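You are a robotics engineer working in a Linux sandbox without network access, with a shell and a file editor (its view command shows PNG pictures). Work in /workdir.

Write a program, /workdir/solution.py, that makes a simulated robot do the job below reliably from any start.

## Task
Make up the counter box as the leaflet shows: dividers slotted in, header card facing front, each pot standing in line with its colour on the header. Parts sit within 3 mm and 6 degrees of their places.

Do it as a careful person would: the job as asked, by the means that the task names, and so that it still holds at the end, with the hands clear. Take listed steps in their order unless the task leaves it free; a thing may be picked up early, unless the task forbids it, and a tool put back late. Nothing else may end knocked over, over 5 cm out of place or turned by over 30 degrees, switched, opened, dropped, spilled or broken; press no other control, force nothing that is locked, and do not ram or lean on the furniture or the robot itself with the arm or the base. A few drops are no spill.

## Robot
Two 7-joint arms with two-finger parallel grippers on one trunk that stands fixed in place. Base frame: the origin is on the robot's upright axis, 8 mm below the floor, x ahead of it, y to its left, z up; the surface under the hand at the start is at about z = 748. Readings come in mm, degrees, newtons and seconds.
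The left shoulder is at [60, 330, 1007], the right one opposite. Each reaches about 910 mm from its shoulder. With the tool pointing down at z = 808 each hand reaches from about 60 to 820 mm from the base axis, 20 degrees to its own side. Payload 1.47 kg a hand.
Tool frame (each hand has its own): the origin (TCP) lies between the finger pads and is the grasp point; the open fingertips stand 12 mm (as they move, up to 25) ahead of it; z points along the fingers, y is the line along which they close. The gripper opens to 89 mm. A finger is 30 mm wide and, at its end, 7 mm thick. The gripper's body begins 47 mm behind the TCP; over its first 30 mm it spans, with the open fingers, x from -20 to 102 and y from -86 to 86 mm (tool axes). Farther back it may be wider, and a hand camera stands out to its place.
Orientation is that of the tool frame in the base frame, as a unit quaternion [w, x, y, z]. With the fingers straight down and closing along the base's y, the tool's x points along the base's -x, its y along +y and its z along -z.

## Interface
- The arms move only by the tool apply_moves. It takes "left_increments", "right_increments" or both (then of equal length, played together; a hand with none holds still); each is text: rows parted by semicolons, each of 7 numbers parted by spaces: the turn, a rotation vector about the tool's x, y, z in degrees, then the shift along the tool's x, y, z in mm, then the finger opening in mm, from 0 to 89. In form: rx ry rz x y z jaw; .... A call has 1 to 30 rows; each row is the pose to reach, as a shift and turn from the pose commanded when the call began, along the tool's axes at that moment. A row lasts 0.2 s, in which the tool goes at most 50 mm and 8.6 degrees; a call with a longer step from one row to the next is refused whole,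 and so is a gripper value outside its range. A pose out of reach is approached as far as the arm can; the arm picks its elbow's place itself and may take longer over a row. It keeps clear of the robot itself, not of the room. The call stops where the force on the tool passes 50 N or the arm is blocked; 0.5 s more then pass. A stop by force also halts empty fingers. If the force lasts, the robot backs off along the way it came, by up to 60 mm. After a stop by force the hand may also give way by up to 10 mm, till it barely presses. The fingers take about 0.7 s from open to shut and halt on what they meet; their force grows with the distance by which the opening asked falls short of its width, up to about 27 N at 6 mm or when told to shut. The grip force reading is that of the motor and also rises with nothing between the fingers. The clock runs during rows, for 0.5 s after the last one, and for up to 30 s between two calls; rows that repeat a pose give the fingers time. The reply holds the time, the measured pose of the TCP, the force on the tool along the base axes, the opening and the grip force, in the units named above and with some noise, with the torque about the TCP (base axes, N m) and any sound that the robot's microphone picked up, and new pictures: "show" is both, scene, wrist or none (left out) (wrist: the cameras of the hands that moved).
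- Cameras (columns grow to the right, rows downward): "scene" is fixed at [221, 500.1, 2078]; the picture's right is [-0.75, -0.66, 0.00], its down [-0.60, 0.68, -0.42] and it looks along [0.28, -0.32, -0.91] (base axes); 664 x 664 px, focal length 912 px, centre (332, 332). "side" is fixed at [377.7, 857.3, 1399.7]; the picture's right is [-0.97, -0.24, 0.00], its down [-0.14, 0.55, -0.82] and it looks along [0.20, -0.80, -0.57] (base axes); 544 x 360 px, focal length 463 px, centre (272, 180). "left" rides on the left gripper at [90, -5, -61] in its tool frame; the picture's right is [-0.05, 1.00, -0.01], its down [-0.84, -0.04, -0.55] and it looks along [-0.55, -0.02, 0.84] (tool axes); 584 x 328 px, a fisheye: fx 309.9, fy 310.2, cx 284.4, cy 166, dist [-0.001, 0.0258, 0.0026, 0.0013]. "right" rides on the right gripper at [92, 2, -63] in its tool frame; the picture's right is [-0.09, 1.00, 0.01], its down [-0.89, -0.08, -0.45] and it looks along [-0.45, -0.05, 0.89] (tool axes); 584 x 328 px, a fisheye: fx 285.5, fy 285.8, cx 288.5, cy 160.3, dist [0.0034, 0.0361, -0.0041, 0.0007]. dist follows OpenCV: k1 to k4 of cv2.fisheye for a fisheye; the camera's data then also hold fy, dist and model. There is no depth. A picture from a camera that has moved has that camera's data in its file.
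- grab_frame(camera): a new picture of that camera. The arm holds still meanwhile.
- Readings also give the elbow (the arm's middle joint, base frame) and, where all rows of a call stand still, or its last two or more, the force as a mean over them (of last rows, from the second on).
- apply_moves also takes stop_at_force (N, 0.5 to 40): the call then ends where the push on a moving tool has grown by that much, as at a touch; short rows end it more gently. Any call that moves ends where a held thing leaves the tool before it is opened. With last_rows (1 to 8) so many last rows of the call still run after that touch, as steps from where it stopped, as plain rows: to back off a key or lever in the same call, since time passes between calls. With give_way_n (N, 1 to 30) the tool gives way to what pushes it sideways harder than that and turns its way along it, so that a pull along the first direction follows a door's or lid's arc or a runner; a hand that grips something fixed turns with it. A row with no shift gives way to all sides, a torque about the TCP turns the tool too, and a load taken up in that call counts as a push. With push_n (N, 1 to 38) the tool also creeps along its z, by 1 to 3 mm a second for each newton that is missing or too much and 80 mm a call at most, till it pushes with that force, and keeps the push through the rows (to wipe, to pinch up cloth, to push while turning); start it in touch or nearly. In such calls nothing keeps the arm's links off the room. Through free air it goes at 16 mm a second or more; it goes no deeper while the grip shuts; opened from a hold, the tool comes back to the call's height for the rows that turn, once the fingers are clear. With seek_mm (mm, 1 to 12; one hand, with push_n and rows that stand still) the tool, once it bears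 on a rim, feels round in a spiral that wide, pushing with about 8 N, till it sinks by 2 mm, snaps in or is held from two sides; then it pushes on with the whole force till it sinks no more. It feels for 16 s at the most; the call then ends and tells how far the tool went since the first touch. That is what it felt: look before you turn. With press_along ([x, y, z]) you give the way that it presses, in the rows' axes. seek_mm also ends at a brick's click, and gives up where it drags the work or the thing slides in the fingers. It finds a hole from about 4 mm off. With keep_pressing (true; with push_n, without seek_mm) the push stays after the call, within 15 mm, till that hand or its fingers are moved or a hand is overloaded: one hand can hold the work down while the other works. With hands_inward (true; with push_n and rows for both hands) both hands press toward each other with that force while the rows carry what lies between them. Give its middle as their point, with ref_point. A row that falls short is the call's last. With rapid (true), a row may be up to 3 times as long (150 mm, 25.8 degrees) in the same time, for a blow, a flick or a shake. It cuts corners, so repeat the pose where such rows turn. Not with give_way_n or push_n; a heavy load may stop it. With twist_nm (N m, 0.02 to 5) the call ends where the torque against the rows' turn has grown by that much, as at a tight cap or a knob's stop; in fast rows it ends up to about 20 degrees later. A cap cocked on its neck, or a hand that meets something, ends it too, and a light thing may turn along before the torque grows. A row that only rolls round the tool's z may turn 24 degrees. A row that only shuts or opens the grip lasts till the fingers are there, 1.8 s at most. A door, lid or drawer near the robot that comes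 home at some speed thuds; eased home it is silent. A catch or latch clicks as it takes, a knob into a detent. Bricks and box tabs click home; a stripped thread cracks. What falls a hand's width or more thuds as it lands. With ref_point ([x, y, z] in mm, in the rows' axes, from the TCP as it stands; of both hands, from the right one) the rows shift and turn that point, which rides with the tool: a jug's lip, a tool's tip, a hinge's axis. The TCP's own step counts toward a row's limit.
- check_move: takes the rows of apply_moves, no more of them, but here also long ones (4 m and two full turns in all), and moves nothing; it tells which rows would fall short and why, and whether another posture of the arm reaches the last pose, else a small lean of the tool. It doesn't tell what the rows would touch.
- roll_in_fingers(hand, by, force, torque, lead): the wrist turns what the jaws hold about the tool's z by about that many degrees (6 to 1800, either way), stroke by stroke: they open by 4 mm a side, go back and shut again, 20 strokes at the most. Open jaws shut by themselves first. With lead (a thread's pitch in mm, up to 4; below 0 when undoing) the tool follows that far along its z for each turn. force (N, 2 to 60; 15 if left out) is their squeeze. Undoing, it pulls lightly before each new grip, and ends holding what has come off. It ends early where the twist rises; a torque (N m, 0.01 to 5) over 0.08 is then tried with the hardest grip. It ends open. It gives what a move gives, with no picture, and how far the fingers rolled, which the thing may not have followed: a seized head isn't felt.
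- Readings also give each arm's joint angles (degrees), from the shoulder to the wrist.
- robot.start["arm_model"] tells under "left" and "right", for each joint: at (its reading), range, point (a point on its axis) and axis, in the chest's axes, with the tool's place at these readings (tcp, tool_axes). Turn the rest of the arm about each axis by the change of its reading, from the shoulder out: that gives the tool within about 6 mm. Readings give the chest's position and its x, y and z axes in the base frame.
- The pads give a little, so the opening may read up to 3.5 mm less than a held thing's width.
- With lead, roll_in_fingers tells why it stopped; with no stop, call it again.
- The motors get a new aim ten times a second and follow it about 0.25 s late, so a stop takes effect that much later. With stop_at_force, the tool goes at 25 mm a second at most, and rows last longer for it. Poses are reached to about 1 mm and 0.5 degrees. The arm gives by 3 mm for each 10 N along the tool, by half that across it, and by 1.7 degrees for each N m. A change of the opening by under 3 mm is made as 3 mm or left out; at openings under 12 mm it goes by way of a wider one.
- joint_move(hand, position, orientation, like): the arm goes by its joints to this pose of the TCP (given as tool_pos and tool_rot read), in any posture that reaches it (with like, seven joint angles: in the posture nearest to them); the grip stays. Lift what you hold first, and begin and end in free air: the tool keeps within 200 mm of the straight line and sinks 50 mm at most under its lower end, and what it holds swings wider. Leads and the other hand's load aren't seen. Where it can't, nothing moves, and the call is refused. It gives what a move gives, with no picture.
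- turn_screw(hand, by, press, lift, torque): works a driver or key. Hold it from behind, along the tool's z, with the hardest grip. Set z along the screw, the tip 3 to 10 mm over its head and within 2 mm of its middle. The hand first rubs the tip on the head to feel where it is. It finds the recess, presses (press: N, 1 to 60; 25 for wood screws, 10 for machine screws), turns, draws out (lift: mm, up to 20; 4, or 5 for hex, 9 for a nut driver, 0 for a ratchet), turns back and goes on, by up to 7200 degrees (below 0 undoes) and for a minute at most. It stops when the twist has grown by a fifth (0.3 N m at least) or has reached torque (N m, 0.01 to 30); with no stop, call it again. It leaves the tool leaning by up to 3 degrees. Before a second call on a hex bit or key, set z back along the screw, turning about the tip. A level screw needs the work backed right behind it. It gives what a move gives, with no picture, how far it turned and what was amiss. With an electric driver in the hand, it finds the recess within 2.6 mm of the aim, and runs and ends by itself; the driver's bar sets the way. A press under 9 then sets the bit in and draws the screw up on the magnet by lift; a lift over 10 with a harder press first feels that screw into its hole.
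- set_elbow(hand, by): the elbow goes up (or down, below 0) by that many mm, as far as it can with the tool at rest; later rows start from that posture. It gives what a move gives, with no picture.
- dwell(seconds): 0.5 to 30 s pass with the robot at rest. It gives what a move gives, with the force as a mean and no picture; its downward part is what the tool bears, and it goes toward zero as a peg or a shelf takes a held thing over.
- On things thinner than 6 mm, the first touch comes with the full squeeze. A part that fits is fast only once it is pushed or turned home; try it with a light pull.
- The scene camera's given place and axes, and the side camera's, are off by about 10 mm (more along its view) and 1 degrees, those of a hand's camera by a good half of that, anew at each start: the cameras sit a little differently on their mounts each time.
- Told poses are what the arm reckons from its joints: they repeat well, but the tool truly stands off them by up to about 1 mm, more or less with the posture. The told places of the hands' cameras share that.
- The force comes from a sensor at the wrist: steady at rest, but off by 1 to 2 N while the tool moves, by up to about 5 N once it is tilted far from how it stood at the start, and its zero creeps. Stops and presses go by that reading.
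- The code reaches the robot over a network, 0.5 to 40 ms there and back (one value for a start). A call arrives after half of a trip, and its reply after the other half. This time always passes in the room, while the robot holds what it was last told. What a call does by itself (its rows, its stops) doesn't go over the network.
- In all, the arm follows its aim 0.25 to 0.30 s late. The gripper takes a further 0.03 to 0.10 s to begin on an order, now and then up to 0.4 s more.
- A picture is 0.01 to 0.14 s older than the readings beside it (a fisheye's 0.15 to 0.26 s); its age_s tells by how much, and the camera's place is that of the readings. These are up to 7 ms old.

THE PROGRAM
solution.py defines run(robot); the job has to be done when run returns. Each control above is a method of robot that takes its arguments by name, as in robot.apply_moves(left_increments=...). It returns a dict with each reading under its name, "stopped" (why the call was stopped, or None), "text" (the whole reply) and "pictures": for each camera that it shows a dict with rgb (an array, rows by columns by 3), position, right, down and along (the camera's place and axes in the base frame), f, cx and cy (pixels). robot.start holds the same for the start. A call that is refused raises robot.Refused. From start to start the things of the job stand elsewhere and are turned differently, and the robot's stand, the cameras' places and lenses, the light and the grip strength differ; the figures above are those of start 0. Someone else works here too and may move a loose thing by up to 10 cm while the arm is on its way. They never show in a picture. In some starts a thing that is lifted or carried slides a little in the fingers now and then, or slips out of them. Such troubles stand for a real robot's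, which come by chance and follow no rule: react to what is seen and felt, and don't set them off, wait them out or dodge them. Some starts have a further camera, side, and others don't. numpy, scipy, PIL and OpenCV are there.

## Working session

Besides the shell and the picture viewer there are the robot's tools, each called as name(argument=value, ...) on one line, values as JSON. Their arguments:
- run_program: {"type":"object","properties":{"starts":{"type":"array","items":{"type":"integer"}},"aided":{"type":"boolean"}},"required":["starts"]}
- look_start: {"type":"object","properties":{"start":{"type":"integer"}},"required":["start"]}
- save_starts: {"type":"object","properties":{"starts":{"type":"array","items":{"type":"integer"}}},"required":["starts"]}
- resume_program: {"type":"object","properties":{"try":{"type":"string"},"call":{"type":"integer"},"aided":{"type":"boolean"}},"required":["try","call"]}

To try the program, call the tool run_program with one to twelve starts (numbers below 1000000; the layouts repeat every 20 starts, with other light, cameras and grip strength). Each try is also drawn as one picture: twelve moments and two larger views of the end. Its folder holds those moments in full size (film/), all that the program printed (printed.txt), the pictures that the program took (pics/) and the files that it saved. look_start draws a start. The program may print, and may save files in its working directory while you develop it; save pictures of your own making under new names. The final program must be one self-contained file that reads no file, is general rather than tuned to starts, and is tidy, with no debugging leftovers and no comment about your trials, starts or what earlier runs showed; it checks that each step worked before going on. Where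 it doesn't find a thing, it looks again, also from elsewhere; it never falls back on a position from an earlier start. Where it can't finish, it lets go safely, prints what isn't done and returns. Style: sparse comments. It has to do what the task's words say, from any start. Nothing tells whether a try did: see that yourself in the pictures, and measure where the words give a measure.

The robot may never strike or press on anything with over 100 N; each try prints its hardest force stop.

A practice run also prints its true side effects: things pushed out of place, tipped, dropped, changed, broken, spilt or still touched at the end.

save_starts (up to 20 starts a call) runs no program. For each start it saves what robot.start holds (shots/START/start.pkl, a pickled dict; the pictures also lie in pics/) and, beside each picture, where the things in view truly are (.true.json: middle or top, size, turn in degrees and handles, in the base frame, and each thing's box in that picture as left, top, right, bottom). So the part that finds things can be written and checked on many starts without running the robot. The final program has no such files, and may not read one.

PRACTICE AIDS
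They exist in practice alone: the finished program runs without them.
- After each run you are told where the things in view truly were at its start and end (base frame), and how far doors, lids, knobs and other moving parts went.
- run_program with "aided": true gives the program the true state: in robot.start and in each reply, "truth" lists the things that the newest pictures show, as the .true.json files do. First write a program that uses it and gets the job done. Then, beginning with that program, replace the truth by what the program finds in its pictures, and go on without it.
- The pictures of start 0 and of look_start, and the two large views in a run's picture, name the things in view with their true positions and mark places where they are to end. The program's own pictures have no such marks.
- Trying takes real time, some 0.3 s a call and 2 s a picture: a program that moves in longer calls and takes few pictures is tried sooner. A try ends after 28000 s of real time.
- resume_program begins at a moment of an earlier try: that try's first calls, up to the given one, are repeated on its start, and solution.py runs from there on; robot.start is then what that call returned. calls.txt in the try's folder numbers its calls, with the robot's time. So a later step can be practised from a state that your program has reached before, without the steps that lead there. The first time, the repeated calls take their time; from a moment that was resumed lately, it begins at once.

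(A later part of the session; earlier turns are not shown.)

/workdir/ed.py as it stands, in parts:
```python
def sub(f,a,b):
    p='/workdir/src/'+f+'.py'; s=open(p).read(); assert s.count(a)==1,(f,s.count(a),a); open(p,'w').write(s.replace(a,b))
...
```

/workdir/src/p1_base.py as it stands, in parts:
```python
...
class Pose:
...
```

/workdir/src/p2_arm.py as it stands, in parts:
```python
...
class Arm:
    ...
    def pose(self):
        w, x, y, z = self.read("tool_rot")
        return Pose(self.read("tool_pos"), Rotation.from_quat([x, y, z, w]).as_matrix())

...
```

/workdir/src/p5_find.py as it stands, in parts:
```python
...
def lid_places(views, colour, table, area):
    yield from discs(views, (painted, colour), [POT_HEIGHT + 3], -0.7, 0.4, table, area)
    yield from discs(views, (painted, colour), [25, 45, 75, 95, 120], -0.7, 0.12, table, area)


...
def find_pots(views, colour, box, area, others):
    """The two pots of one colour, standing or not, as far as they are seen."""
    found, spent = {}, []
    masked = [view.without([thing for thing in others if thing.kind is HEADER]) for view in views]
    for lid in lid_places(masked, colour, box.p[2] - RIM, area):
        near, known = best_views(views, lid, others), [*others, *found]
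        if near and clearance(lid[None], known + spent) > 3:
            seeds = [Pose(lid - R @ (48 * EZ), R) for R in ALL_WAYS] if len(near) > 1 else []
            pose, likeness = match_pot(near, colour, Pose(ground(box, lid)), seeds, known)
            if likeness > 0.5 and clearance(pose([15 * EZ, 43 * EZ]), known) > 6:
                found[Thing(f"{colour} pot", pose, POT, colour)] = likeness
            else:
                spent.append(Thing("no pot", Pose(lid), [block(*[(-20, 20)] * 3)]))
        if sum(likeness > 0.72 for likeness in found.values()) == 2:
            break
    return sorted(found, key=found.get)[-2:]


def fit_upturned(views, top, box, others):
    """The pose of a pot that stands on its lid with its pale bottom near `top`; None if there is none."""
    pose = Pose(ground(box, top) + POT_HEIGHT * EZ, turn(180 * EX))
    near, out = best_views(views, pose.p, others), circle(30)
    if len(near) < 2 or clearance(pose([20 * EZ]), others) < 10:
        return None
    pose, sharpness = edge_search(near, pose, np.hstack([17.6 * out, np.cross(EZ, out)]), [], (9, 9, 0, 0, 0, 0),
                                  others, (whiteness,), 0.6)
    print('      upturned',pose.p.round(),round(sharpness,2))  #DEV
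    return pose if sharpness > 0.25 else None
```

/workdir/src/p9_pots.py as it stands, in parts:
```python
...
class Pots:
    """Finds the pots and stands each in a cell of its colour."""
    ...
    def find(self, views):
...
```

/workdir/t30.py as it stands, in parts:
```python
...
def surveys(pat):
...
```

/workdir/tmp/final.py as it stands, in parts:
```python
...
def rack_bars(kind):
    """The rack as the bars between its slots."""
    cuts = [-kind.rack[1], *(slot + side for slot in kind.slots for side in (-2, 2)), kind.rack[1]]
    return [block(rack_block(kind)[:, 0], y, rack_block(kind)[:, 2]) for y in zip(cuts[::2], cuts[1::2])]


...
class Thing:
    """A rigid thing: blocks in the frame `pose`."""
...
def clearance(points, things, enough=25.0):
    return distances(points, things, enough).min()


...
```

```bash
cd /workdir && cat src/p9_pots.py src/pz_main.py; cat x1.py t30.py t31.py; cat tmp/wrap_plain.py tmp/wrap_x1.py devrun.py exp.py rep.sh
```

```text
# ---------------------------------------------------------------- pots

CELLS = {(column, row): np.array([row * ROW, (2 - column) * PITCH, -DEPTH]) for column in range(5) for row in (1, -1)}
NEAT = 1.6


class Pots:
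    """Finds the pots and stands each in a cell of its colour."""

    def __init__(self, bench):
        self.bench, self.order = bench, None

    @property
    def all(self):
        return [thing for thing in self.bench.things if thing.blocks is POT]

    def missing(self):
        return [colour for colour in HUES if sum(pot.kind == colour for pot in self.all) < 2]

    def find(self, views):
        bench, box = self.bench, self.bench.box.pose
        bench.things = [thing for thing in bench.things if thing.blocks is not POT]
        for colour in HUES:
            bench.things += find_pots(views, colour, box, bench.area, bench.obstacles()[1:])
        if self.missing():
            for top in discs(views, (whiter_than_table,), [POT_HEIGHT + 2], -1, 0.15, bench.table(), bench.area):
                pose = self.missing() and fit_upturned(views, top, box, bench.obstacles()[1:])
                if pose:
                    bench.things.append(Thing(f"{self.missing()[0]} pot", pose, POT, self.missing()[0]))

    def is_free(self, cell, *but):
        axis = self.bench.box.pose([cell + 25 * EZ, cell + 55 * EZ])
        return clearance(axis, [pot for pot in self.all if pot not in but]) > POT_RADIUS

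    def stands(self, pot):
        return pot.pose.R[2, 2] > 0.98 and abs(pot.pose.p[2] - ground(self.bench.box.pose, pot.pose.p)[2]) < 6

    def cell_of(self, pot):
        """The cell that the pot is in or over, if any."""
        at = self.bench.box.pose.inv()(pot.pose(POT_HEIGHT / 2 * EZ))
        if np.all(np.abs(at[:2]) < LINER_OUT + 5):
            return min(CELLS, key=lambda key: np.linalg.norm(CELLS[key] - at))
        return None

    def is_home(self, pot):
        key = self.cell_of(pot)
        return key is not None and self.stands(pot) and self.order[key[0]] == pot.kind

    def plan(self, pots):
        """Arm, pot, cell and grip for the one that is easiest to deal with; None if there is no way."""
        bench, options = self.bench, []
        for arm, pot in itertools.product(bench.arms, pots):
            keys = [self.cell_of(pot)] if self.is_home(pot) else [(self.order.index(pot.kind), row) for row in (1, -1)]
            key = next((key for key in keys if self.is_free(CELLS[key], pot)), None)
            if key:
                jaw = POT_LOOSE if self.cell_of(pot) else POT_JAW
                cost, tool = plan_pot(bench, arm, pot, bench.box.pose(CELLS[key]), jaw)
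                options.append((cost + 1.5 * bool(arm.aside), (arm, pot, CELLS[key], tool, jaw)))
        return cheapest(options, lambda _: 0)[1]

    def take(self, arm, pot, tool, jaw):
        bench = self.bench
        _, pose = best_turn(bench, arm, pot, ground(arm.box, pot.pose.p), tool, jaw)
        if pose is None:
            raise Trouble(f"the hand cannot get at the {pot.name}")
        bench.park(bench.other(arm))
        bench.reach_out(arm, (pose @ tool).nudged(-35 * EZ), jaw)
        seen = fit_pot(bench.look(arm), pose, pot.kind, (12, 12, 0), bench.obstacles(pot)[1:])
        print('      hover',seen and seen.p-pose.p)  #DEV
        if seen is None:
            raise Trouble(f"the {pot.name} is not where it was")
        pot.pose = Pose(seen.p, pose.R)
        bench.grasp(arm, pot, tool, 37)

    def put(self, arm, cell):
        """Stands the held pot in the cell; gives how far from its middle it is seen to be."""
        bench, pot = self.bench, arm.load
        _, place = best_turn(bench, arm, pot, bench.box.pose(cell), arm.hold.inv(), POT_LOOSE)
        if place is None:
            raise Trouble(f"the hand cannot get at the cell for the {pot.name}")
        if self.cell_of(pot):
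            arm.move(arm.aim.shifted((DEPTH + 5) * EZ), step=10)
        bench.travel(arm, Pose(arm.box(cell + (POT_HEIGHT + 10) * EZ), place.R) @ arm.hold.inv())
        view = bench.look(arm)
        pot.pose = arm.pose @ arm.hold
        seen = fit_pot(view, pot.pose, pot.kind, (9, 1, 9))
        if seen: d=pot.pose.inv()@seen; print('      in hand',d.p,rotvec(d.R))  #DEV
        else: print('      in hand: not seen')  #DEV
        if seen:
            arm.hold = arm.pose.inv() @ seen
        bench.set_down(arm, Pose(bench.box_in(view)(cell), place.R), DEPTH + 4, POT_LOOSE)
        return self.offset([bench.look(arm)], pot)

    def offset(self, views, pot, boxes=None):
        """How far the pot stands from the middle of its cell."""
        cell, offsets = CELLS[self.cell_of(pot)], []
        for view, box in zip(views, boxes or map(self.bench.box_in, views)):
            seen = fit_pot(view, box @ Pose(cell), pot.kind, (7, 7, 0), self.bench.obstacles(pot)[1:])
            if seen:
                offsets.append(box.inv()(seen.p) - cell)
        print('      placed',pot.name,*offsets)  #DEV
        if not offsets:
            raise Trouble(f"the {pot.name} is not seen standing in its cell")
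        pot.pose = Pose(self.bench.box.pose(cell + np.median(offsets, axis=0)))
        return np.linalg.norm(np.median(offsets, axis=0))

    def bring(self, pots):
        """Puts one of these standing pots in its cell; False if none can be taken there."""
        for attempt in range(3):
            plan = self.plan(pots)
            if plan is None:
                return attempt > 0
            arm, pot, cell, tool, jaw = plan
            print('  pot',arm.name,pot.name,cell[:2])  #DEV
            self.take(arm, pot, tool, jaw)
            if self.put(arm, cell) < NEAT:
                break
            pots = [pot]
        return True

    def follow(self, pot, views, standing, seeds):
        """Brings the pot's pose up to date."""
        others = self.bench.obstacles(pot)[1:]
        if pot.pose.tilt > 175:
            pose = fit_upturned(views, pot.pose.p, self.bench.box.pose, others)
        else:
            pose, likeness = match_pot(views, pot.kind, standing, seeds, others)
            pose = pose if likeness > 0.5 else None
        if pose is None:
            raise Trouble(f"the {pot.name} is not where it was")
        pot.pose = pose

    def rescue(self, pot):
        """Takes a pot from however it lies to a free spot on the table; False if there is no way."""
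        bench, middle, lid = self.bench, pot.pose(POT_HEIGHT / 2 * EZ), pot.pose(48 * EZ)
        views = bench.views_round(bench.arms[int(middle[1] < 0)], middle, 210)
        seeds = [pot.pose] * 8 + [Pose(lid - R @ (48 * EZ), R) for R in ALL_WAYS]
        self.follow(pot, views, Pose(ground(bench.box.pose, lid)), seeds)
        plan = plan_rescue(bench, pot)
        if plan is None:
            return False
        arm, tool, jaw = plan
        bench.park(bench.other(arm))
        planned = pot.pose @ tool
        bench.relocate(arm, planned.nudged(-45 * EZ), jaw)
        self.follow(pot, views + [bench.look(arm)] * 2, None, [pot.pose] * 4)
        if planned.gap(pot.pose @ tool)[0] > 10:
            raise Trouble(f"the {pot.name} has moved")
        bench.grasp(arm, pot, tool, 36)
        arm.feel(arm.within_reach(arm.aim.shifted(40 * EZ)), 12, 5)
        self.rest(arm)
        return True

    def rest(self, arm):
        _, place = plan_rest(self.bench, arm, arm.load, arm.hold.inv())
        if place is None:
            raise Trouble(f"there is no room to set the {arm.load.name} down")
        self.bench.travel(arm, place.shifted(FREE_AIR * EZ) @ arm.hold.inv())
        self.bench.set_down(arm, place, 15, POT_WIDE)

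    def make_room(self, pot):
        """Moves the nearest neighbour that can be moved."""
        def distance(other):
            return np.linalg.norm(other.pose(30 * EZ) - pot.pose(30 * EZ))

        near = sorted((other for other in self.all if other is not pot and distance(other) < 100), key=distance)
        return any(self.rescue(other) for other in near)

    def advance(self):
        """One step on: fallen pots leave the box first, those on the table wait until there is room."""
        left = sorted((pot for pot in self.all if not self.is_home(pot)), key=lambda pot: -pot.pose(29 * EZ)[2])
        astray = [pot for pot in left if self.cell_of(pot) and not self.stands(pot)]
        if not astray and self.bring([pot for pot in left if self.stands(pot)]):
            return
        if not any(map(self.rescue, astray or left)) and not any(map(self.make_room, astray or left)):
            raise Trouble(f"no hand can get at the {(astray or left)[0].name}")

    def fill(self):
        bench = self.bench
        for _ in range(25):
            if not all(map(self.is_home, self.all)):
                self.advance()
        if self.missing() or not all(map(self.is_home, self.all)):
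            raise Trouble("not all pots are in the box")
        views = bench.views_round(bench.arms[int(bench.box.pose.p[1] < 0)], bench.box.pose.p, 250)
        boxes = [bench.box_in(view) for view in views]
        for pot in [pot for pot in self.all if self.offset(views, pot, boxes) > NEAT + 0.5]:
            if not self.bring([pot]):
                raise Trouble(f"the {pot.name} cannot be set straight")


# ---------------------------------------------------------------- the job

class Job:
    def __init__(self, robot):
        self.bench = Bench(robot)
        self.racks = {kind: Rack(self.bench, kind) for kind in (HEADER, SHORT, LONG)}
        self.pots = Pots(self.bench)

    def survey(self):
        """Finds everything that is loose, with more pictures from elsewhere if some of it does not show."""
        bench, views = self.bench, []
        for arm in sorted(bench.arms, key=lambda arm: bool(arm.aside)):
            views += bench.views_round(arm, bench.box.pose.p, 270) if arm.box else bench.calibrate(arm)
            views += bench.overview(arm)
        for shift in (90, -90, None):
            found = [not rack.waiting or rack.find(views) for rack in self.racks.values()]
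            self.pots.find(views)
            if shift is None or all(found) and not self.pots.missing():
                break
            views += [view for arm in bench.arms for view in bench.overview(arm, shift)]
        if not all(rack.base.pose for rack in self.racks.values()):
            raise Trouble("not all cards were found")
        header = self.racks[HEADER]
        self.pots.order = self.pots.order or read_header(views, header.base.pose, header.others())

    def free_hands(self):
        for arm in self.bench.arms:
            if arm.load and arm.load.blocks is POT:
                self.pots.rest(arm)

    def persist(self, step, tries):
        """After a mishap, takes stock and has another go."""
        for attempt in range(tries):
            try:
                if attempt:
                    self.free_hands()
                    if step != self.survey and not any(arm.load for arm in self.bench.arms):
                        self.survey()
                return step()
            except Trouble as trouble:
                print('TROUBLE',trouble)  #DEV
                if attempt == tries - 1:
                    raise

    def fitting(self, kind, x, y, yaw):
        return Fitting(self.bench, self.racks, kind, flat_pose(x, y, -DEPTH, yaw)).run

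    def steps(self):
        yield "finding the box", self.bench.find_box, 1
        yield "finding the parts", self.survey, 3
        yield "the long divider", self.fitting(LONG, 0, 0, 90), 8
        for number, y in enumerate(LONG.notches[::-1], 1):
            yield f"short divider {number}", self.fitting(SHORT, 0, y, 0), 8
        yield "the pots", self.pots.fill, 10
        yield "the header card", self.fitting(HEADER, CHANNEL, 0, 90), 8
        yield "the last check of the pots", self.pots.fill, 3

    def finish(self):
        for arm in sorted(self.bench.arms, key=lambda arm: bool(arm.load)):
            with suppress(Trouble):
                if arm.load:
                    self.bench.put_away(arm)
            with suppress(Trouble):
                self.bench.park(arm)

    def run(self):
        steps = list(self.steps())
        try:
            while steps:
                self.persist(*steps[0][1:])
                steps.pop(0)
            print("The counter box is made up.")
        except Trouble as trouble:
            print(f"Stopped: {trouble}. Not done: {', '.join(name for name, _, _ in steps)}.")
        finally:
            self.finish()


def run(robot):
    Job(robot).run()
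from devrun import *
import os
_glide=Arm.glide
CH=dict(p=lambda thing:0); rng=np.random.default_rng(0)
def glide(self,path,jaw=None,rest=0):
    """test rig: lets go of the load somewhere on the way"""
    if not self.load or len(path)<6 or rng.random()>=CH['p'](self.load): return _glide(self,path,jaw,rest)
    thing,self.load=self.load,None; n=int(rng.integers(3,len(path)+1))
    rows=self.rows(path[1:n:2]+[path[n-1]]); self.play(rows[:-1]+[(rows[-1][0],self.width+14)]*2); self.set_jaw(0)
    print('TEST drop',thing.name); raise Dropped(thing,self.pose@self.hold)
Arm.glide=glide
def seed(robot):
    global rng
    rng=np.random.default_rng(zlib.crc32(robot.start['pictures']['scene']['rgb'].tobytes()))
def main(robot):
    seed(robot); job=Job(robot); b=job.bench
    x=[t['centre'][0] for t in robot.start['truth'] if 'long' in t['name']][0]
    if x in(748,806,754,737):
        n=[0]
        def p(t):
            n[0]+=t.blocks is POT; return t.blocks is POT and n[0] in(3,7,11,15)
        CH['p']=p; return job.run()
    b.find_box(); job.survey()
    seats=[(job.long,flat_pose(0,0,-DEPTH,90))]+[(job.short,flat_pose(0,y,-DEPTH,0)) for y in LONG.notches[::-1]]
    k=int(rng.choice([0,0,1,2,3]))
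    for c,s in seats[:k]: c.fit(s)
    CH['p']=lambda t:1
    for c,s in seats[k:k+1+(k==0)]+[(job.header,flat_pose(CHANNEL,0,-DEPTH,90))]:
        try: c.fit(s)
        except Dropped as e:
            at=e.thing.pose.p*[1,1,0]+(b.table()+25)*EZ; a=b.arms[int(at[1]<0)]; print('DROPPED',e.thing.name,len(LOG),at)
            b.views_round(a,at,300); b.views_round(b.other(a),at,300); b.things.remove(e.thing)
"""all pots in all logged surveys"""
from lg import *
import io,contextlib
def surveys(pat):
  for d in sorted(glob.glob(f'runs/{pat}/log.pkl')):
    run=d.split('/')[1]; L=Log(run); tags=''.join({'calibrate':'c','overview':'o','views_round':'v','pictures':'v'}.get(p['tag'],'.') for p in L.L[:-1])
    import re; n=0
    for m in re.finditer('c{4,7}oooc{4,7}ooo|vvvooovvvooo',tags):
        n+=1
        if n>(7 if run in('015_start2','015_start16') else 4): break
        ids=list(range(*m.span())); b=L.bench(min(len(L)-1,ids[-1]+1) if tags[ids[0]]=='c' else ids[0])[0]; V=[L.view(i) for i in ids]
        for cam in('left','right'):
            C=[L.view(i) for i in range(len(L)) if L.L[i]['tag']=='calibrate' and L.L[i]['cam']==cam]
            if 'board_shade' in globals():
                s=board_shade(C,C[0].arm.box)
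                for v in V:
                    if v.arm.name==cam: v.arm.board=s
        T={}
        for v in V: T.update({(t['name'],tuple(t['centre'])):t for t in v.truth if 'pot' in t['name']})
        yield run,ids,b,V,list(T.values())
if __name__=='__main__':
  for run,ids,b,V,T in surveys(sys.argv[1]):
    P=Pots(b); t0=time.time()
    with contextlib.redirect_stdout(io.StringIO()):
        P.find(V); t1=time.time(); o=[]; lk=[]; fl=[0]
        for p in P.all:
            t=min([t for t in T if p.kind in t['name']],key=lambda t:np.linalg.norm(p.pose(29*EZ)-t['centre'])); e=np.linalg.norm(p.pose(29*EZ)-t['centre'])
            if e>4 or t['tilt']>3 or p.pose.tilt>3: o.append(f"[{p.kind} {e:.0f} {p.pose.tilt:.0f}/{t['tilt']}]")
            if p.kind=='gold' and p.pose.tilt<3: k=b.obstacles(p)[1:]; lk.append(match_pot(best_views(V,p.pose(61*EZ),k),'gold',p.pose,[],k)[1])
        for c in CELLS.values():
            if P.is_free(c): k=b.obstacles()[1:]; p=Pose(b.box.pose(c)); fl.append(match_pot(best_views(V,p(61*EZ),k),'gold',p,[],k)[1])
    print(run,ids[0],len(P.all),*o,P.missing() or '','gold',np.round(lk,2),'false',round(max(fl),2),f'{t1-t0:.0f}s',[(t['name'][:4],t['tilt']) for t in T if t['tilt']>3] if P.missing() else '')
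from t30 import *
for run,ids,b,V,T in itertools.chain(surveys('015_start9'),surveys('015_start16'),surveys('016_start103')):
    if ids[0] not in(45,79,81,114,54): continue
    P=Pots(b)
    with contextlib.redirect_stdout(io.StringIO()): P.find(V)
    print(run,[t['centre'] for t in T if t['tilt']==180],[p.pose.p.round() for p in P.all if p.pose.tilt>170])
    for p in P.all:
        if p.pose.tilt>170: plan_rescue(b,p)
    b.things=[t for t in b.things if t.pose.tilt<170]; s=io.StringIO()
    with contextlib.redirect_stdout(s):
        for top in discs(V,(whiter_than_table,),[60],-1,.15,b.table(),b.area): fit_upturned(V,top,b.box.pose,b.obstacles()[1:]) or print('-')
    print([l.split()[-1] for l in s.getvalue().splitlines()])
import sys
sys.path.insert(0,'/workdir')
def run(robot):
    import devrun
    devrun.dev(robot,devrun.exp.run)
import sys
sys.path.insert(0,'/workdir')
def run(robot):
    import devrun,x1
    devrun.dev(robot,x1.main)
import sys,traceback,contextlib,zlib
sys.path.insert(0,'/workdir')
import exp
from exp import *
def say(a,tag=''):
    r=a.reply; print(tag,a.name[0],'t',r['clock'],'F',a.read('wrist_force'),'gap',a.gap,'slack %.0f'%a.slack(a.pose),[int(j) for j in a.read('joint angles')],(r['stopped'] or '')[:70])
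exp.say=say
class Spy:
    """counts calls, reports stops and sounds"""
    def __init__(s,robot): s._r=robot; s.n=0; s.start=robot.start; s.Refused=robot.Refused; s.truth=None
    def __getattr__(s,k):
        f=getattr(s._r,k)
        def g(**kw):
            s.n+=1; r=f(**kw); s.truth=r.get('truth') or s.truth
            st=r.get('stopped') or ''
            odd={k:v for k,v in r.items() if not k.startswith(('left_','right_','chest','stopped')) and k not in('stops so far','taken','text','clock','truth','pictures','arm_model') and 'allow a turn' not in k}
            if (st and 'as much as was asked' not in st) or odd: print('   ## call',s.n,k,r.get('clock'),st[:160],str(odd)[:240])
            return r
        return g
SEEN=[]
def watch(b,T):
    """prints true changes: held things against the believed hold, and things that stand somewhere new"""
    for t in T:
        c=np.array(t['centre']); held=False
        for a in b.arms:
            if a.load and a.load.name.split()[0]==t['name'].split()[0]:
                h=POT_HEIGHT if a.load.blocks is POT else a.load.kind.height
                P=a.pose@a.hold; d=P.inv()(c)-h/2*EZ
                if np.linalg.norm(d)<17:
                    held=True
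                    if np.linalg.norm(d)>2.6 or t['tilt']>1: print('   TRUE hold',t['name'],d.round(1),'tilt',t['tilt'])
        if held: continue
        same=[u for u in SEEN if u['name']==t['name']]
        if not any(np.linalg.norm(c-u['centre'])<2.5 and abs(u['tilt']-t['tilt'])<2 for u in same):
            l=b.box.pose.inv()(c)
            if b.arms[1].box and len(same)>=(4 if 'short' in t['name'] else 2 if 'pot' in t['name'] else 1) and (np.any(np.abs(l[:2])>(66,135)) or t['tilt']>2 or t['foot_top_z'][0]>b.table()+10):
                print('   TRUE new',t['name'],c,'yaw',t['yaw'],'tilt',t['tilt'],t['foot_top_z'],'in box',l.round())
            SEEN.append(t)
def score(robot):
    T={}
    for cam in('scene',):
        for t in robot.grab_frame(camera=cam).get('truth') or []: T[t['name'],tuple(t['centre'])]=t
    T=list(T.values()); S=[t for t in T if 'short' in t['name']]; Lg=[t for t in T if 'long' in t['name']]
    if not Lg: return ''
    from score import judge
    return judge(T)
def look(self,arm):
    r=self.robot.grab_frame(camera=arm.name); p=dict(r['pictures'][arm.name]); fr=sys._getframe(1)
    tag=fr.f_code.co_name; tag=fr.f_back.f_code.co_name if tag=='view_from' else tag
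    q=dict(p); q['rgb']=cv2.imencode('.png',p['rgb'])[1]
    q.update(tag=tag,cam=arm.name,call=self.robot.n,truth=r.get('truth'),arms={a.name:(a.pose.p,a.pose.R,a.gap) for a in self.arms},mount=arm.mount.copy(),box=arm.box and (arm.box.p,arm.box.R),
      things=[(t.name,t.pose.p,t.pose.R) for t in self.things],hold={a.name:(a.hold.p,a.hold.R) for a in self.arms if a.load},joints=arm.read('joint angles'))
    print('   pic',len(LOG),tag,arm.name[0],'call',self.robot.n,'t',arm.reply['clock'],[int(j) for j in q['joints']]); LOG.append(q)
    if r.get('truth'): watch(self,r['truth'])
    return View(p,arm)
Bench.look=look
def dev(robot,main):
    with open('out.txt','w',buffering=1) as f:
      with contextlib.redirect_stdout(f):
        try: main(Spy(robot)); end='END ok'
        except BaseException as e: traceback.print_exc(file=f); end='END '+repr(e)[:200]
        end+=' '+score(robot); print(end)
    print(end)
    LOG.append(dict(tag='meta',cam='',start=dict(robot.start))); save()
import sys,pickle,glob
sys.path.insert(0,'/workdir')
for f in sorted(glob.glob('/workdir/src/p*.py')):
    exec(compile(open(f).read(),f,'exec'),globals())
np.set_printoptions(precision=2,suppress=True,linewidth=200)
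LOG=[]
def say(a,tag=''):
    r=a.reply; p=a.pose
    extra={k:v for k,v in r.items() if not k.startswith(('left_','right_','chest')) and k not in('text','clock','stopped','truth','pictures','arm_model') and 'allow a turn' not in k and not k.startswith('stopped')}
    print(tag,a.name[0],r['clock'],p.p,'err',p.p-a.aim.p,'F',a.read('wrist_force'),'T',a.read('torque'),'gap',a.gap,a.read('finger_force'),'slack %.0f'%a.slack(p),[int(j) for j in a.read('joint angles')],(r['stopped'] or '')[:90],extra or '')
def snap(robot,cam,tag='',arms=()):
    r=robot.grab_frame(camera=cam); p=dict(r['pictures'][cam]); p.update(tag=tag,cam=cam,truth=r.get('truth'),arms={a.name:(a.pose.p,a.pose.R,a.gap) for a in arms}); LOG.append(p); return p
def truth(robot,name,cam='side'):
    t=snap(robot,cam,name)['truth']
    print('   TRUTH',name,[([int(c) for c in x['centre']],x['yaw'],x['tilt'],x['foot_top_z']) for x in t if name in x['name']])
def save(): pickle.dump(LOG,open('log.pkl','wb'))
#!/bin/bash
for d in runs/$1_start*; do echo "== $d  inserts: $(grep inserted $d/out.txt | awk '{printf "%s ",$3}')"; grep "TRUE\|##\|tight\|refus\|TROUBLE\|TEST\|Error\|rescue\|press" $d/out.txt | grep -v "[0-9]  {.stops so far" | uniq | cut -c1-${2:-120} | sed 's/^ *//;s/; the commanded.*//;s/stopped in //;s/ bolt pot//;s/apply_moves //'; done
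```

```bash
cd /workdir && ls runs | tail -40; cat lg.py; cat > t32.py <<'E'
from t30 import *
for run,ids,b,V,T in surveys('015_start9'):
    if ids[0] not in(45,): continue
    P=Pots(b); P.find(V)
    print(run,ids[0]); 
    for p in P.all: print(p.name,p.pose(29*EZ).round(),round(p.pose.tilt))
    for t in T: print(t['name'],t['centre'],t['tilt'])
E
timeout 500 python t32.py
```

```text
002_start0
003_start0
004_start0
005_start0
006_start0
007_start0
008_start0
008_start14
009_start0
010_start0
011_start0
013_start1
013_start2
013_start3
013_start4
014_start10
014_start11
014_start13
014_start14
014_start5
014_start6
014_start7
014_start8
015_start1
015_start12
015_start15
015_start16
015_start17
015_start18
015_start2
015_start4
015_start9
016_start101
016_start102
016_start103
016_start104
016_start111
016_start113
016_start117
016_start118
from st import *
import time,types
class FR:
    def __init__(s,d): s.start=d
def load_log(run):
    L=pickle.load(open(f'/workdir/runs/{run}/log.pkl','rb')); meta=L[-1]; rb=FR(meta['start'])
    arms={h:Arm(rb,h) for h in('left','right')}
    V=[]
    for p in L[:-1]:
        if p['cam'] in arms:
            a=arms[p['cam']]; pp,R,g=p['arms'][a.name]; q=Rotation.from_matrix(R).as_quat()
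            a.reply={f'{a.name}_tool_pos':pp,f'{a.name}_tool_rot':[q[3],*q[:3]],f'{a.name}_finger_gap':g}
            v=View(p,a)
        else: v=View(p)
        v.tag=p['tag']; v.cam=p['cam']; v.log=p; V.append(v)
    return V,arms,meta
def draw(v,pts,scale=2,col=(255,0,255),im=None,uv=False):
    if im is None: im=cv2.resize(v.rgb[...,::-1].astype(np.uint8),None,fx=scale,fy=scale,interpolation=cv2.INTER_CUBIC)
    for u in (pts if uv else v.project(pts)):
        if np.abs(u).max()<2000: cv2.circle(im,tuple(np.rint(((u+.5)*scale-.5)*16).astype(int)),14,col,-1,cv2.LINE_AA,4)
    return im
def crop(v,pts,pts2=None,size=440):
    uv=v.project(pts); c=(uv.min(0)+uv.max(0))/2; sc=int(np.clip(size/(np.ptp(uv,axis=0).max()+25),1,6)); im=draw(v,pts,sc)
    if pts2 is not None: draw(v,pts2,sc,(0,255,0),im)
    return cv2.getRectSubPix(im,(size,size*2//3),tuple(c*sc))
def sheet(ims,n=2,name='tmp/a.png'):
    h=max(i.shape[0] for i in ims); w=max(i.shape[1] for i in ims)
    ims=[np.pad(i,((0,h-i.shape[0]),(0,w-i.shape[1]),(0,0))) for i in ims]; ims+=[ims[0]*0]*(-len(ims)%n)
    cv2.imwrite('/workdir/'+name,np.vstack([np.hstack(ims[i:i+n]) for i in range(0,len(ims),n)]))

KINDS={k.name:k for k in(LONG,SHORT,HEADER)}
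class Log:
    def __init__(s,run):
        s.L=pickle.load(open((glob.glob(f'/workdir/runs/{run}/log.pkl') or glob.glob(f'/workdir/runs/{run}*/log.pkl'))[0],'rb')); s.start=s.L[-1]['start']
    def __len__(s): return len(s.L)-1
    def bench(s,i):
        p=dict(s.L[i]); p['rgb']=cv2.imdecode(p['rgb'],1); b=Bench(FR(s.start))
        for a in b.arms:
            pp,R,g=p['arms'][a.name]; q=Rotation.from_matrix(R).as_quat()
            a.reply={f'{a.name}_tool_pos':pp,f'{a.name}_tool_rot':[q[3],*q[:3]],f'{a.name}_finger_gap':g}
            if a.name in p['hold']: a.hold=Pose(*p['hold'][a.name])
            later=[q for q in s.L[i:-1] if q['cam']==a.name and q['box']] or [q for q in s.L[:-1] if q['cam']==a.name and q['box']]
            a.board=.37
            if later: a.mount=later[0]['mount']; a.box=b.box.pose=Pose(*later[0]['box'])
            if a.name==p['cam']: arm=a
        for n,pp,R in p['things']:
            if n in KINDS: b.things.append(Thing(n,Pose(pp,R),[KINDS[n].block],KINDS[n]))
            elif 'pot' in n: b.things.append(Thing(n,Pose(pp,R),POT,n.split()[0]))
        v=View(p,arm); v.tag=p['tag']; v.truth=p['truth']
        return b,v
    def view(s,i): return s.bench(i)[1]
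    def img(s,i,scale=1.5):
        v=s.view(i); im=draw(v,np.zeros((0,3)),scale); cv2.putText(im,f'{i} {v.tag} {v.arm.name}',(3,14),0,.5,(0,255,255)); return im
if __name__=='__main__':
    L=Log(sys.argv[1]); ids=[int(i) for i in sys.argv[2:]]; sheet([L.img(i,1.4 if len(ids)<7 else 1) for i in ids],2 if len(ids)<7 else 3)
      match gold 4 [(3170, 0.68), (3898, 0.84)] [ 809. -220.  738.] 28
015_start9 45
red pot [622. 264. 777.] 0
red pot [ 678. -224.  777.] 0
gold pot [644.  20. 784.] 0
gold pot [ 809. -220.  738.] 28
green pot [712. 285. 777.] 0
green pot [491.  28. 777.] 0
blue pot [650. -87. 784.] 0
blue pot [589. 205. 777.] 0
purple pot [682. 212. 777.] 0
purple pot [ 467. -292.  777.] 0
red bolt pot [622.0, 265.0, 776.0] 0
red bolt pot [679.0, -225.0, 776.0] 0
gold bolt pot [461.0, -68.0, 776.0] 180
gold bolt pot [644.0, 20.0, 783.0] 0
green bolt pot [491.0, 28.0, 776.0] 0
green bolt pot [713.0, 287.0, 776.0] 0
blue bolt pot [650.0, -86.0, 783.0] 0
blue bolt pot [589.0, 206.0, 776.0] 0
purple bolt pot [682.0, 213.0, 776.0] 0
purple bolt pot [466.0, -293.0, 776.0] 0
```

```bash
cd /workdir && python - <<'E'
from ed import *
sub('src/p5_find.py',"""            if likeness > 0.5 and clearance(pose([15 * EZ, 43 * EZ]), known) > 6:
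""","""            core = pose([15 * EZ, 43 * EZ])
            if likeness > 0.5 and min(clearance(core, known), core[:, 2].min() - table) > 6:
""")
sub('src/p5_find.py',"""    found, spent = {}, []
""","""    found, spent, table = {}, [], box.p[2] - RIM
""")
sub('src/p5_find.py',"lid_places(masked, colour, box.p[2] - RIM, area)","lid_places(masked, colour, table, area)")
sub('src/p5_find.py',"return pose if sharpness > 0.25 else None","return pose if sharpness > 0.31 else None")
sub('lg.py',"""            elif 'pot' in n:""","""            elif n=='rack':
                k=[HEADER,SHORT,LONG][sum(t.name=='rack' for t in b.things)]; b.things.append(Thing(n,Pose(pp,R),rack_bars(k)))
            elif 'pot' in n:""")
E
cat ed.py; (timeout 560 python t30.py '015_start9' > tmp/o1.txt &  timeout 560 python t30.py '016*' > tmp/o2.txt; wait); cat tmp/o1.txt tmp/o2.txt
```

```text
def sub(f,a,b):
    p='/workdir/src/'+f+'.py'; s=open(p).read(); assert s.count(a)==1,(f,s.count(a),a); open(p,'w').write(s.replace(a,b))
def between(f,a,b,new):
    p='/workdir/src/'+f+'.py'; s=open(p).read(); i=s.index(a); j=s.index(b,i+1) if b else len(s); open(p,'w').write(s[:i]+new+s[j:])
015_start9 0 10  gold [0.94 0.95] false 0 4s 
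015_start9 45 10 [gold 295 28/0]  gold [0.81] false 0.55 4s 
015_start9 79 10 [gold 296 34/0] [blue 1 87/89]  gold [0.81] false 0 5s 
015_start9 107 10 [gold 300 35/0] [blue 1 87/89]  gold [0.81] false 0 5s 
016_start101 0 10  gold [0.9  0.92] false 0 3s 
016_start101 35 10  gold [0.91 0.9 ] false 0 3s 
016_start102 0 10  gold [0.91 0.95] false 0 3s 
016_start102 71 10  gold [0.84 0.85] false 0 3s 
016_start103 0 10  gold [0.91 0.92] false 0 3s 
016_start103 54 10  gold [0.82 0.83] false 0.54 3s 
016_start103 95 10  gold [0.84 0.92] false 0 3s 
016_start104 0 10  gold [0.89 0.93] false 0 3s 
016_start113 0 10  gold [0.91 0.94] false 0 3s 
016_start113 44 10  gold [0.82 0.84] false 0.3 3s 
016_start117 0 10  gold [0.9  0.95] false 0 3s 
016_start117 27 10  gold [0.91 0.93] false 0 2s 
016_start117 45 10  gold [0.91 0.93] false 0 3s 
016_start117 57 10  gold [0.91 0.93] false 0 2s 
016_start118 0 10  gold [0.93 0.93] false 0 3s Traceback (most recent call last):
  File "<stdin>", line 2, in <module>
  File "/workdir/ed.py", line 2, in sub
    p='/workdir/src/'+f+'.py'; s=open(p).read(); assert s.count(a)==1,(f,s.count(a),a); open(p,'w').write(s.replace(a,b))
                                 ~~~~^^^
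FileNotFoundError: [Errno 2] No such file or directory: '/workdir/src/src/p5_find.py.py'
```

```bash
cd /workdir && python - <<'E'
from ed import *
sub('p5_find',"""            if likeness > 0.5 and clearance(pose([15 * EZ, 43 * EZ]), known) > 6:
""","""            core = pose([15 * EZ, 43 * EZ])
            if likeness > 0.5 and min(clearance(core, known), core[:, 2].min() - table) > 6:
""")
sub('p5_find',"""    found, spent = {}, []
""","""    found, spent, table = {}, [], box.p[2] - RIM
""")
sub('p5_find',"lid_places(masked, colour, box.p[2] - RIM, area)","lid_places(masked, colour, table, area)")
sub('p5_find',"return pose if sharpness > 0.25 else None","return pose if sharpness > 0.31 else None")
sub('../lg',"""            elif 'pot' in n:""","""            elif n=='rack':
                k=[HEADER,SHORT,LONG][sum(t.name=='rack' for t in b.things)]; b.things.append(Thing(n,Pose(pp,R),rack_bars(k)))
            elif 'pot' in n:""")
E
(timeout 560 python t30.py '015_start[9124]' > tmp/o1.txt &  timeout 560 python t30.py '015_start1?' > tmp/o2.txt; wait); cat tmp/o1.txt tmp/o2.txt; cp tmp/wrap_plain.py solution.py
```

```text
015_start1 0 10  gold [0.92 0.93] false 0 3s 
015_start2 0 10  gold [0.92 0.93] false 0 3s 
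015_start2 42 10  gold [0.92 0.94] false 0 3s 
015_start2 58 10 [gold 3 45/53]  gold [0.83] false 0 3s 
015_start2 81 10 [purple 1 89/89]  gold [0.82 0.85] false 0.27 4s 
015_start2 103 10 [green 2 85/85] [purple 1 89/89]  gold [0.81 0.85] false 0.29 5s 
015_start2 122 10 [purple 1 89/89]  gold [0.82 0.85] false 0 4s 
015_start2 135 10 [red 1 85/89] [purple 1 88/89]  gold [0.82 0.85] false 0 5s 
015_start4 0 10 [red 20 47/0] [gold 9 0/0] [green 18 43/0] [purple 11 0/0] [purple 8 0/0]  gold [0.63 0.68] false 0 21s 
015_start9 0 10  gold [0.94 0.95] false 0 3s 
015_start9 45 10 [gold 1 180/180]  gold [0.81] false 0.55 6s 
015_start9 79 10 [blue 1 87/89] [gold 1 180/180]  gold [0.81] false 0 7s 
015_start9 107 10 [blue 1 87/89] [gold 1 180/180]  gold [0.81] false 0 7s 
015_start12 0 10  gold [0.92 0.94] false 0 4s 
015_start15 0 10  gold [0.92 0.94] false 0 4s 
015_start16 0 10  gold [0.92 0.95] false 0 3s 
015_start16 47 10 [gold 1 180/180]  gold [0.92] false 0 6s 
015_start16 81 10 [gold 50 180/180] [purple 50 180/180]  gold [0.8] false 0 8s 
015_start16 114 10 [gold 50 180/180] [purple 50 180/180]  gold [0.79] false 0 9s 
015_start16 138 10 [gold 50 180/180] [purple 50 180/180]  gold [0.8] false 0 9s 
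015_start16 162 10 [gold 50 180/180] [purple 50 180/180]  gold [0.79] false 0 9s 
015_start16 186 10 [gold 50 180/180] [purple 50 180/180]  gold [0.79] false 0 8s 
015_start17 0 10  gold [0.88 0.94] false 0 3s 
015_start18 0 10  gold [0.94 0.93] false 0 3s 
```

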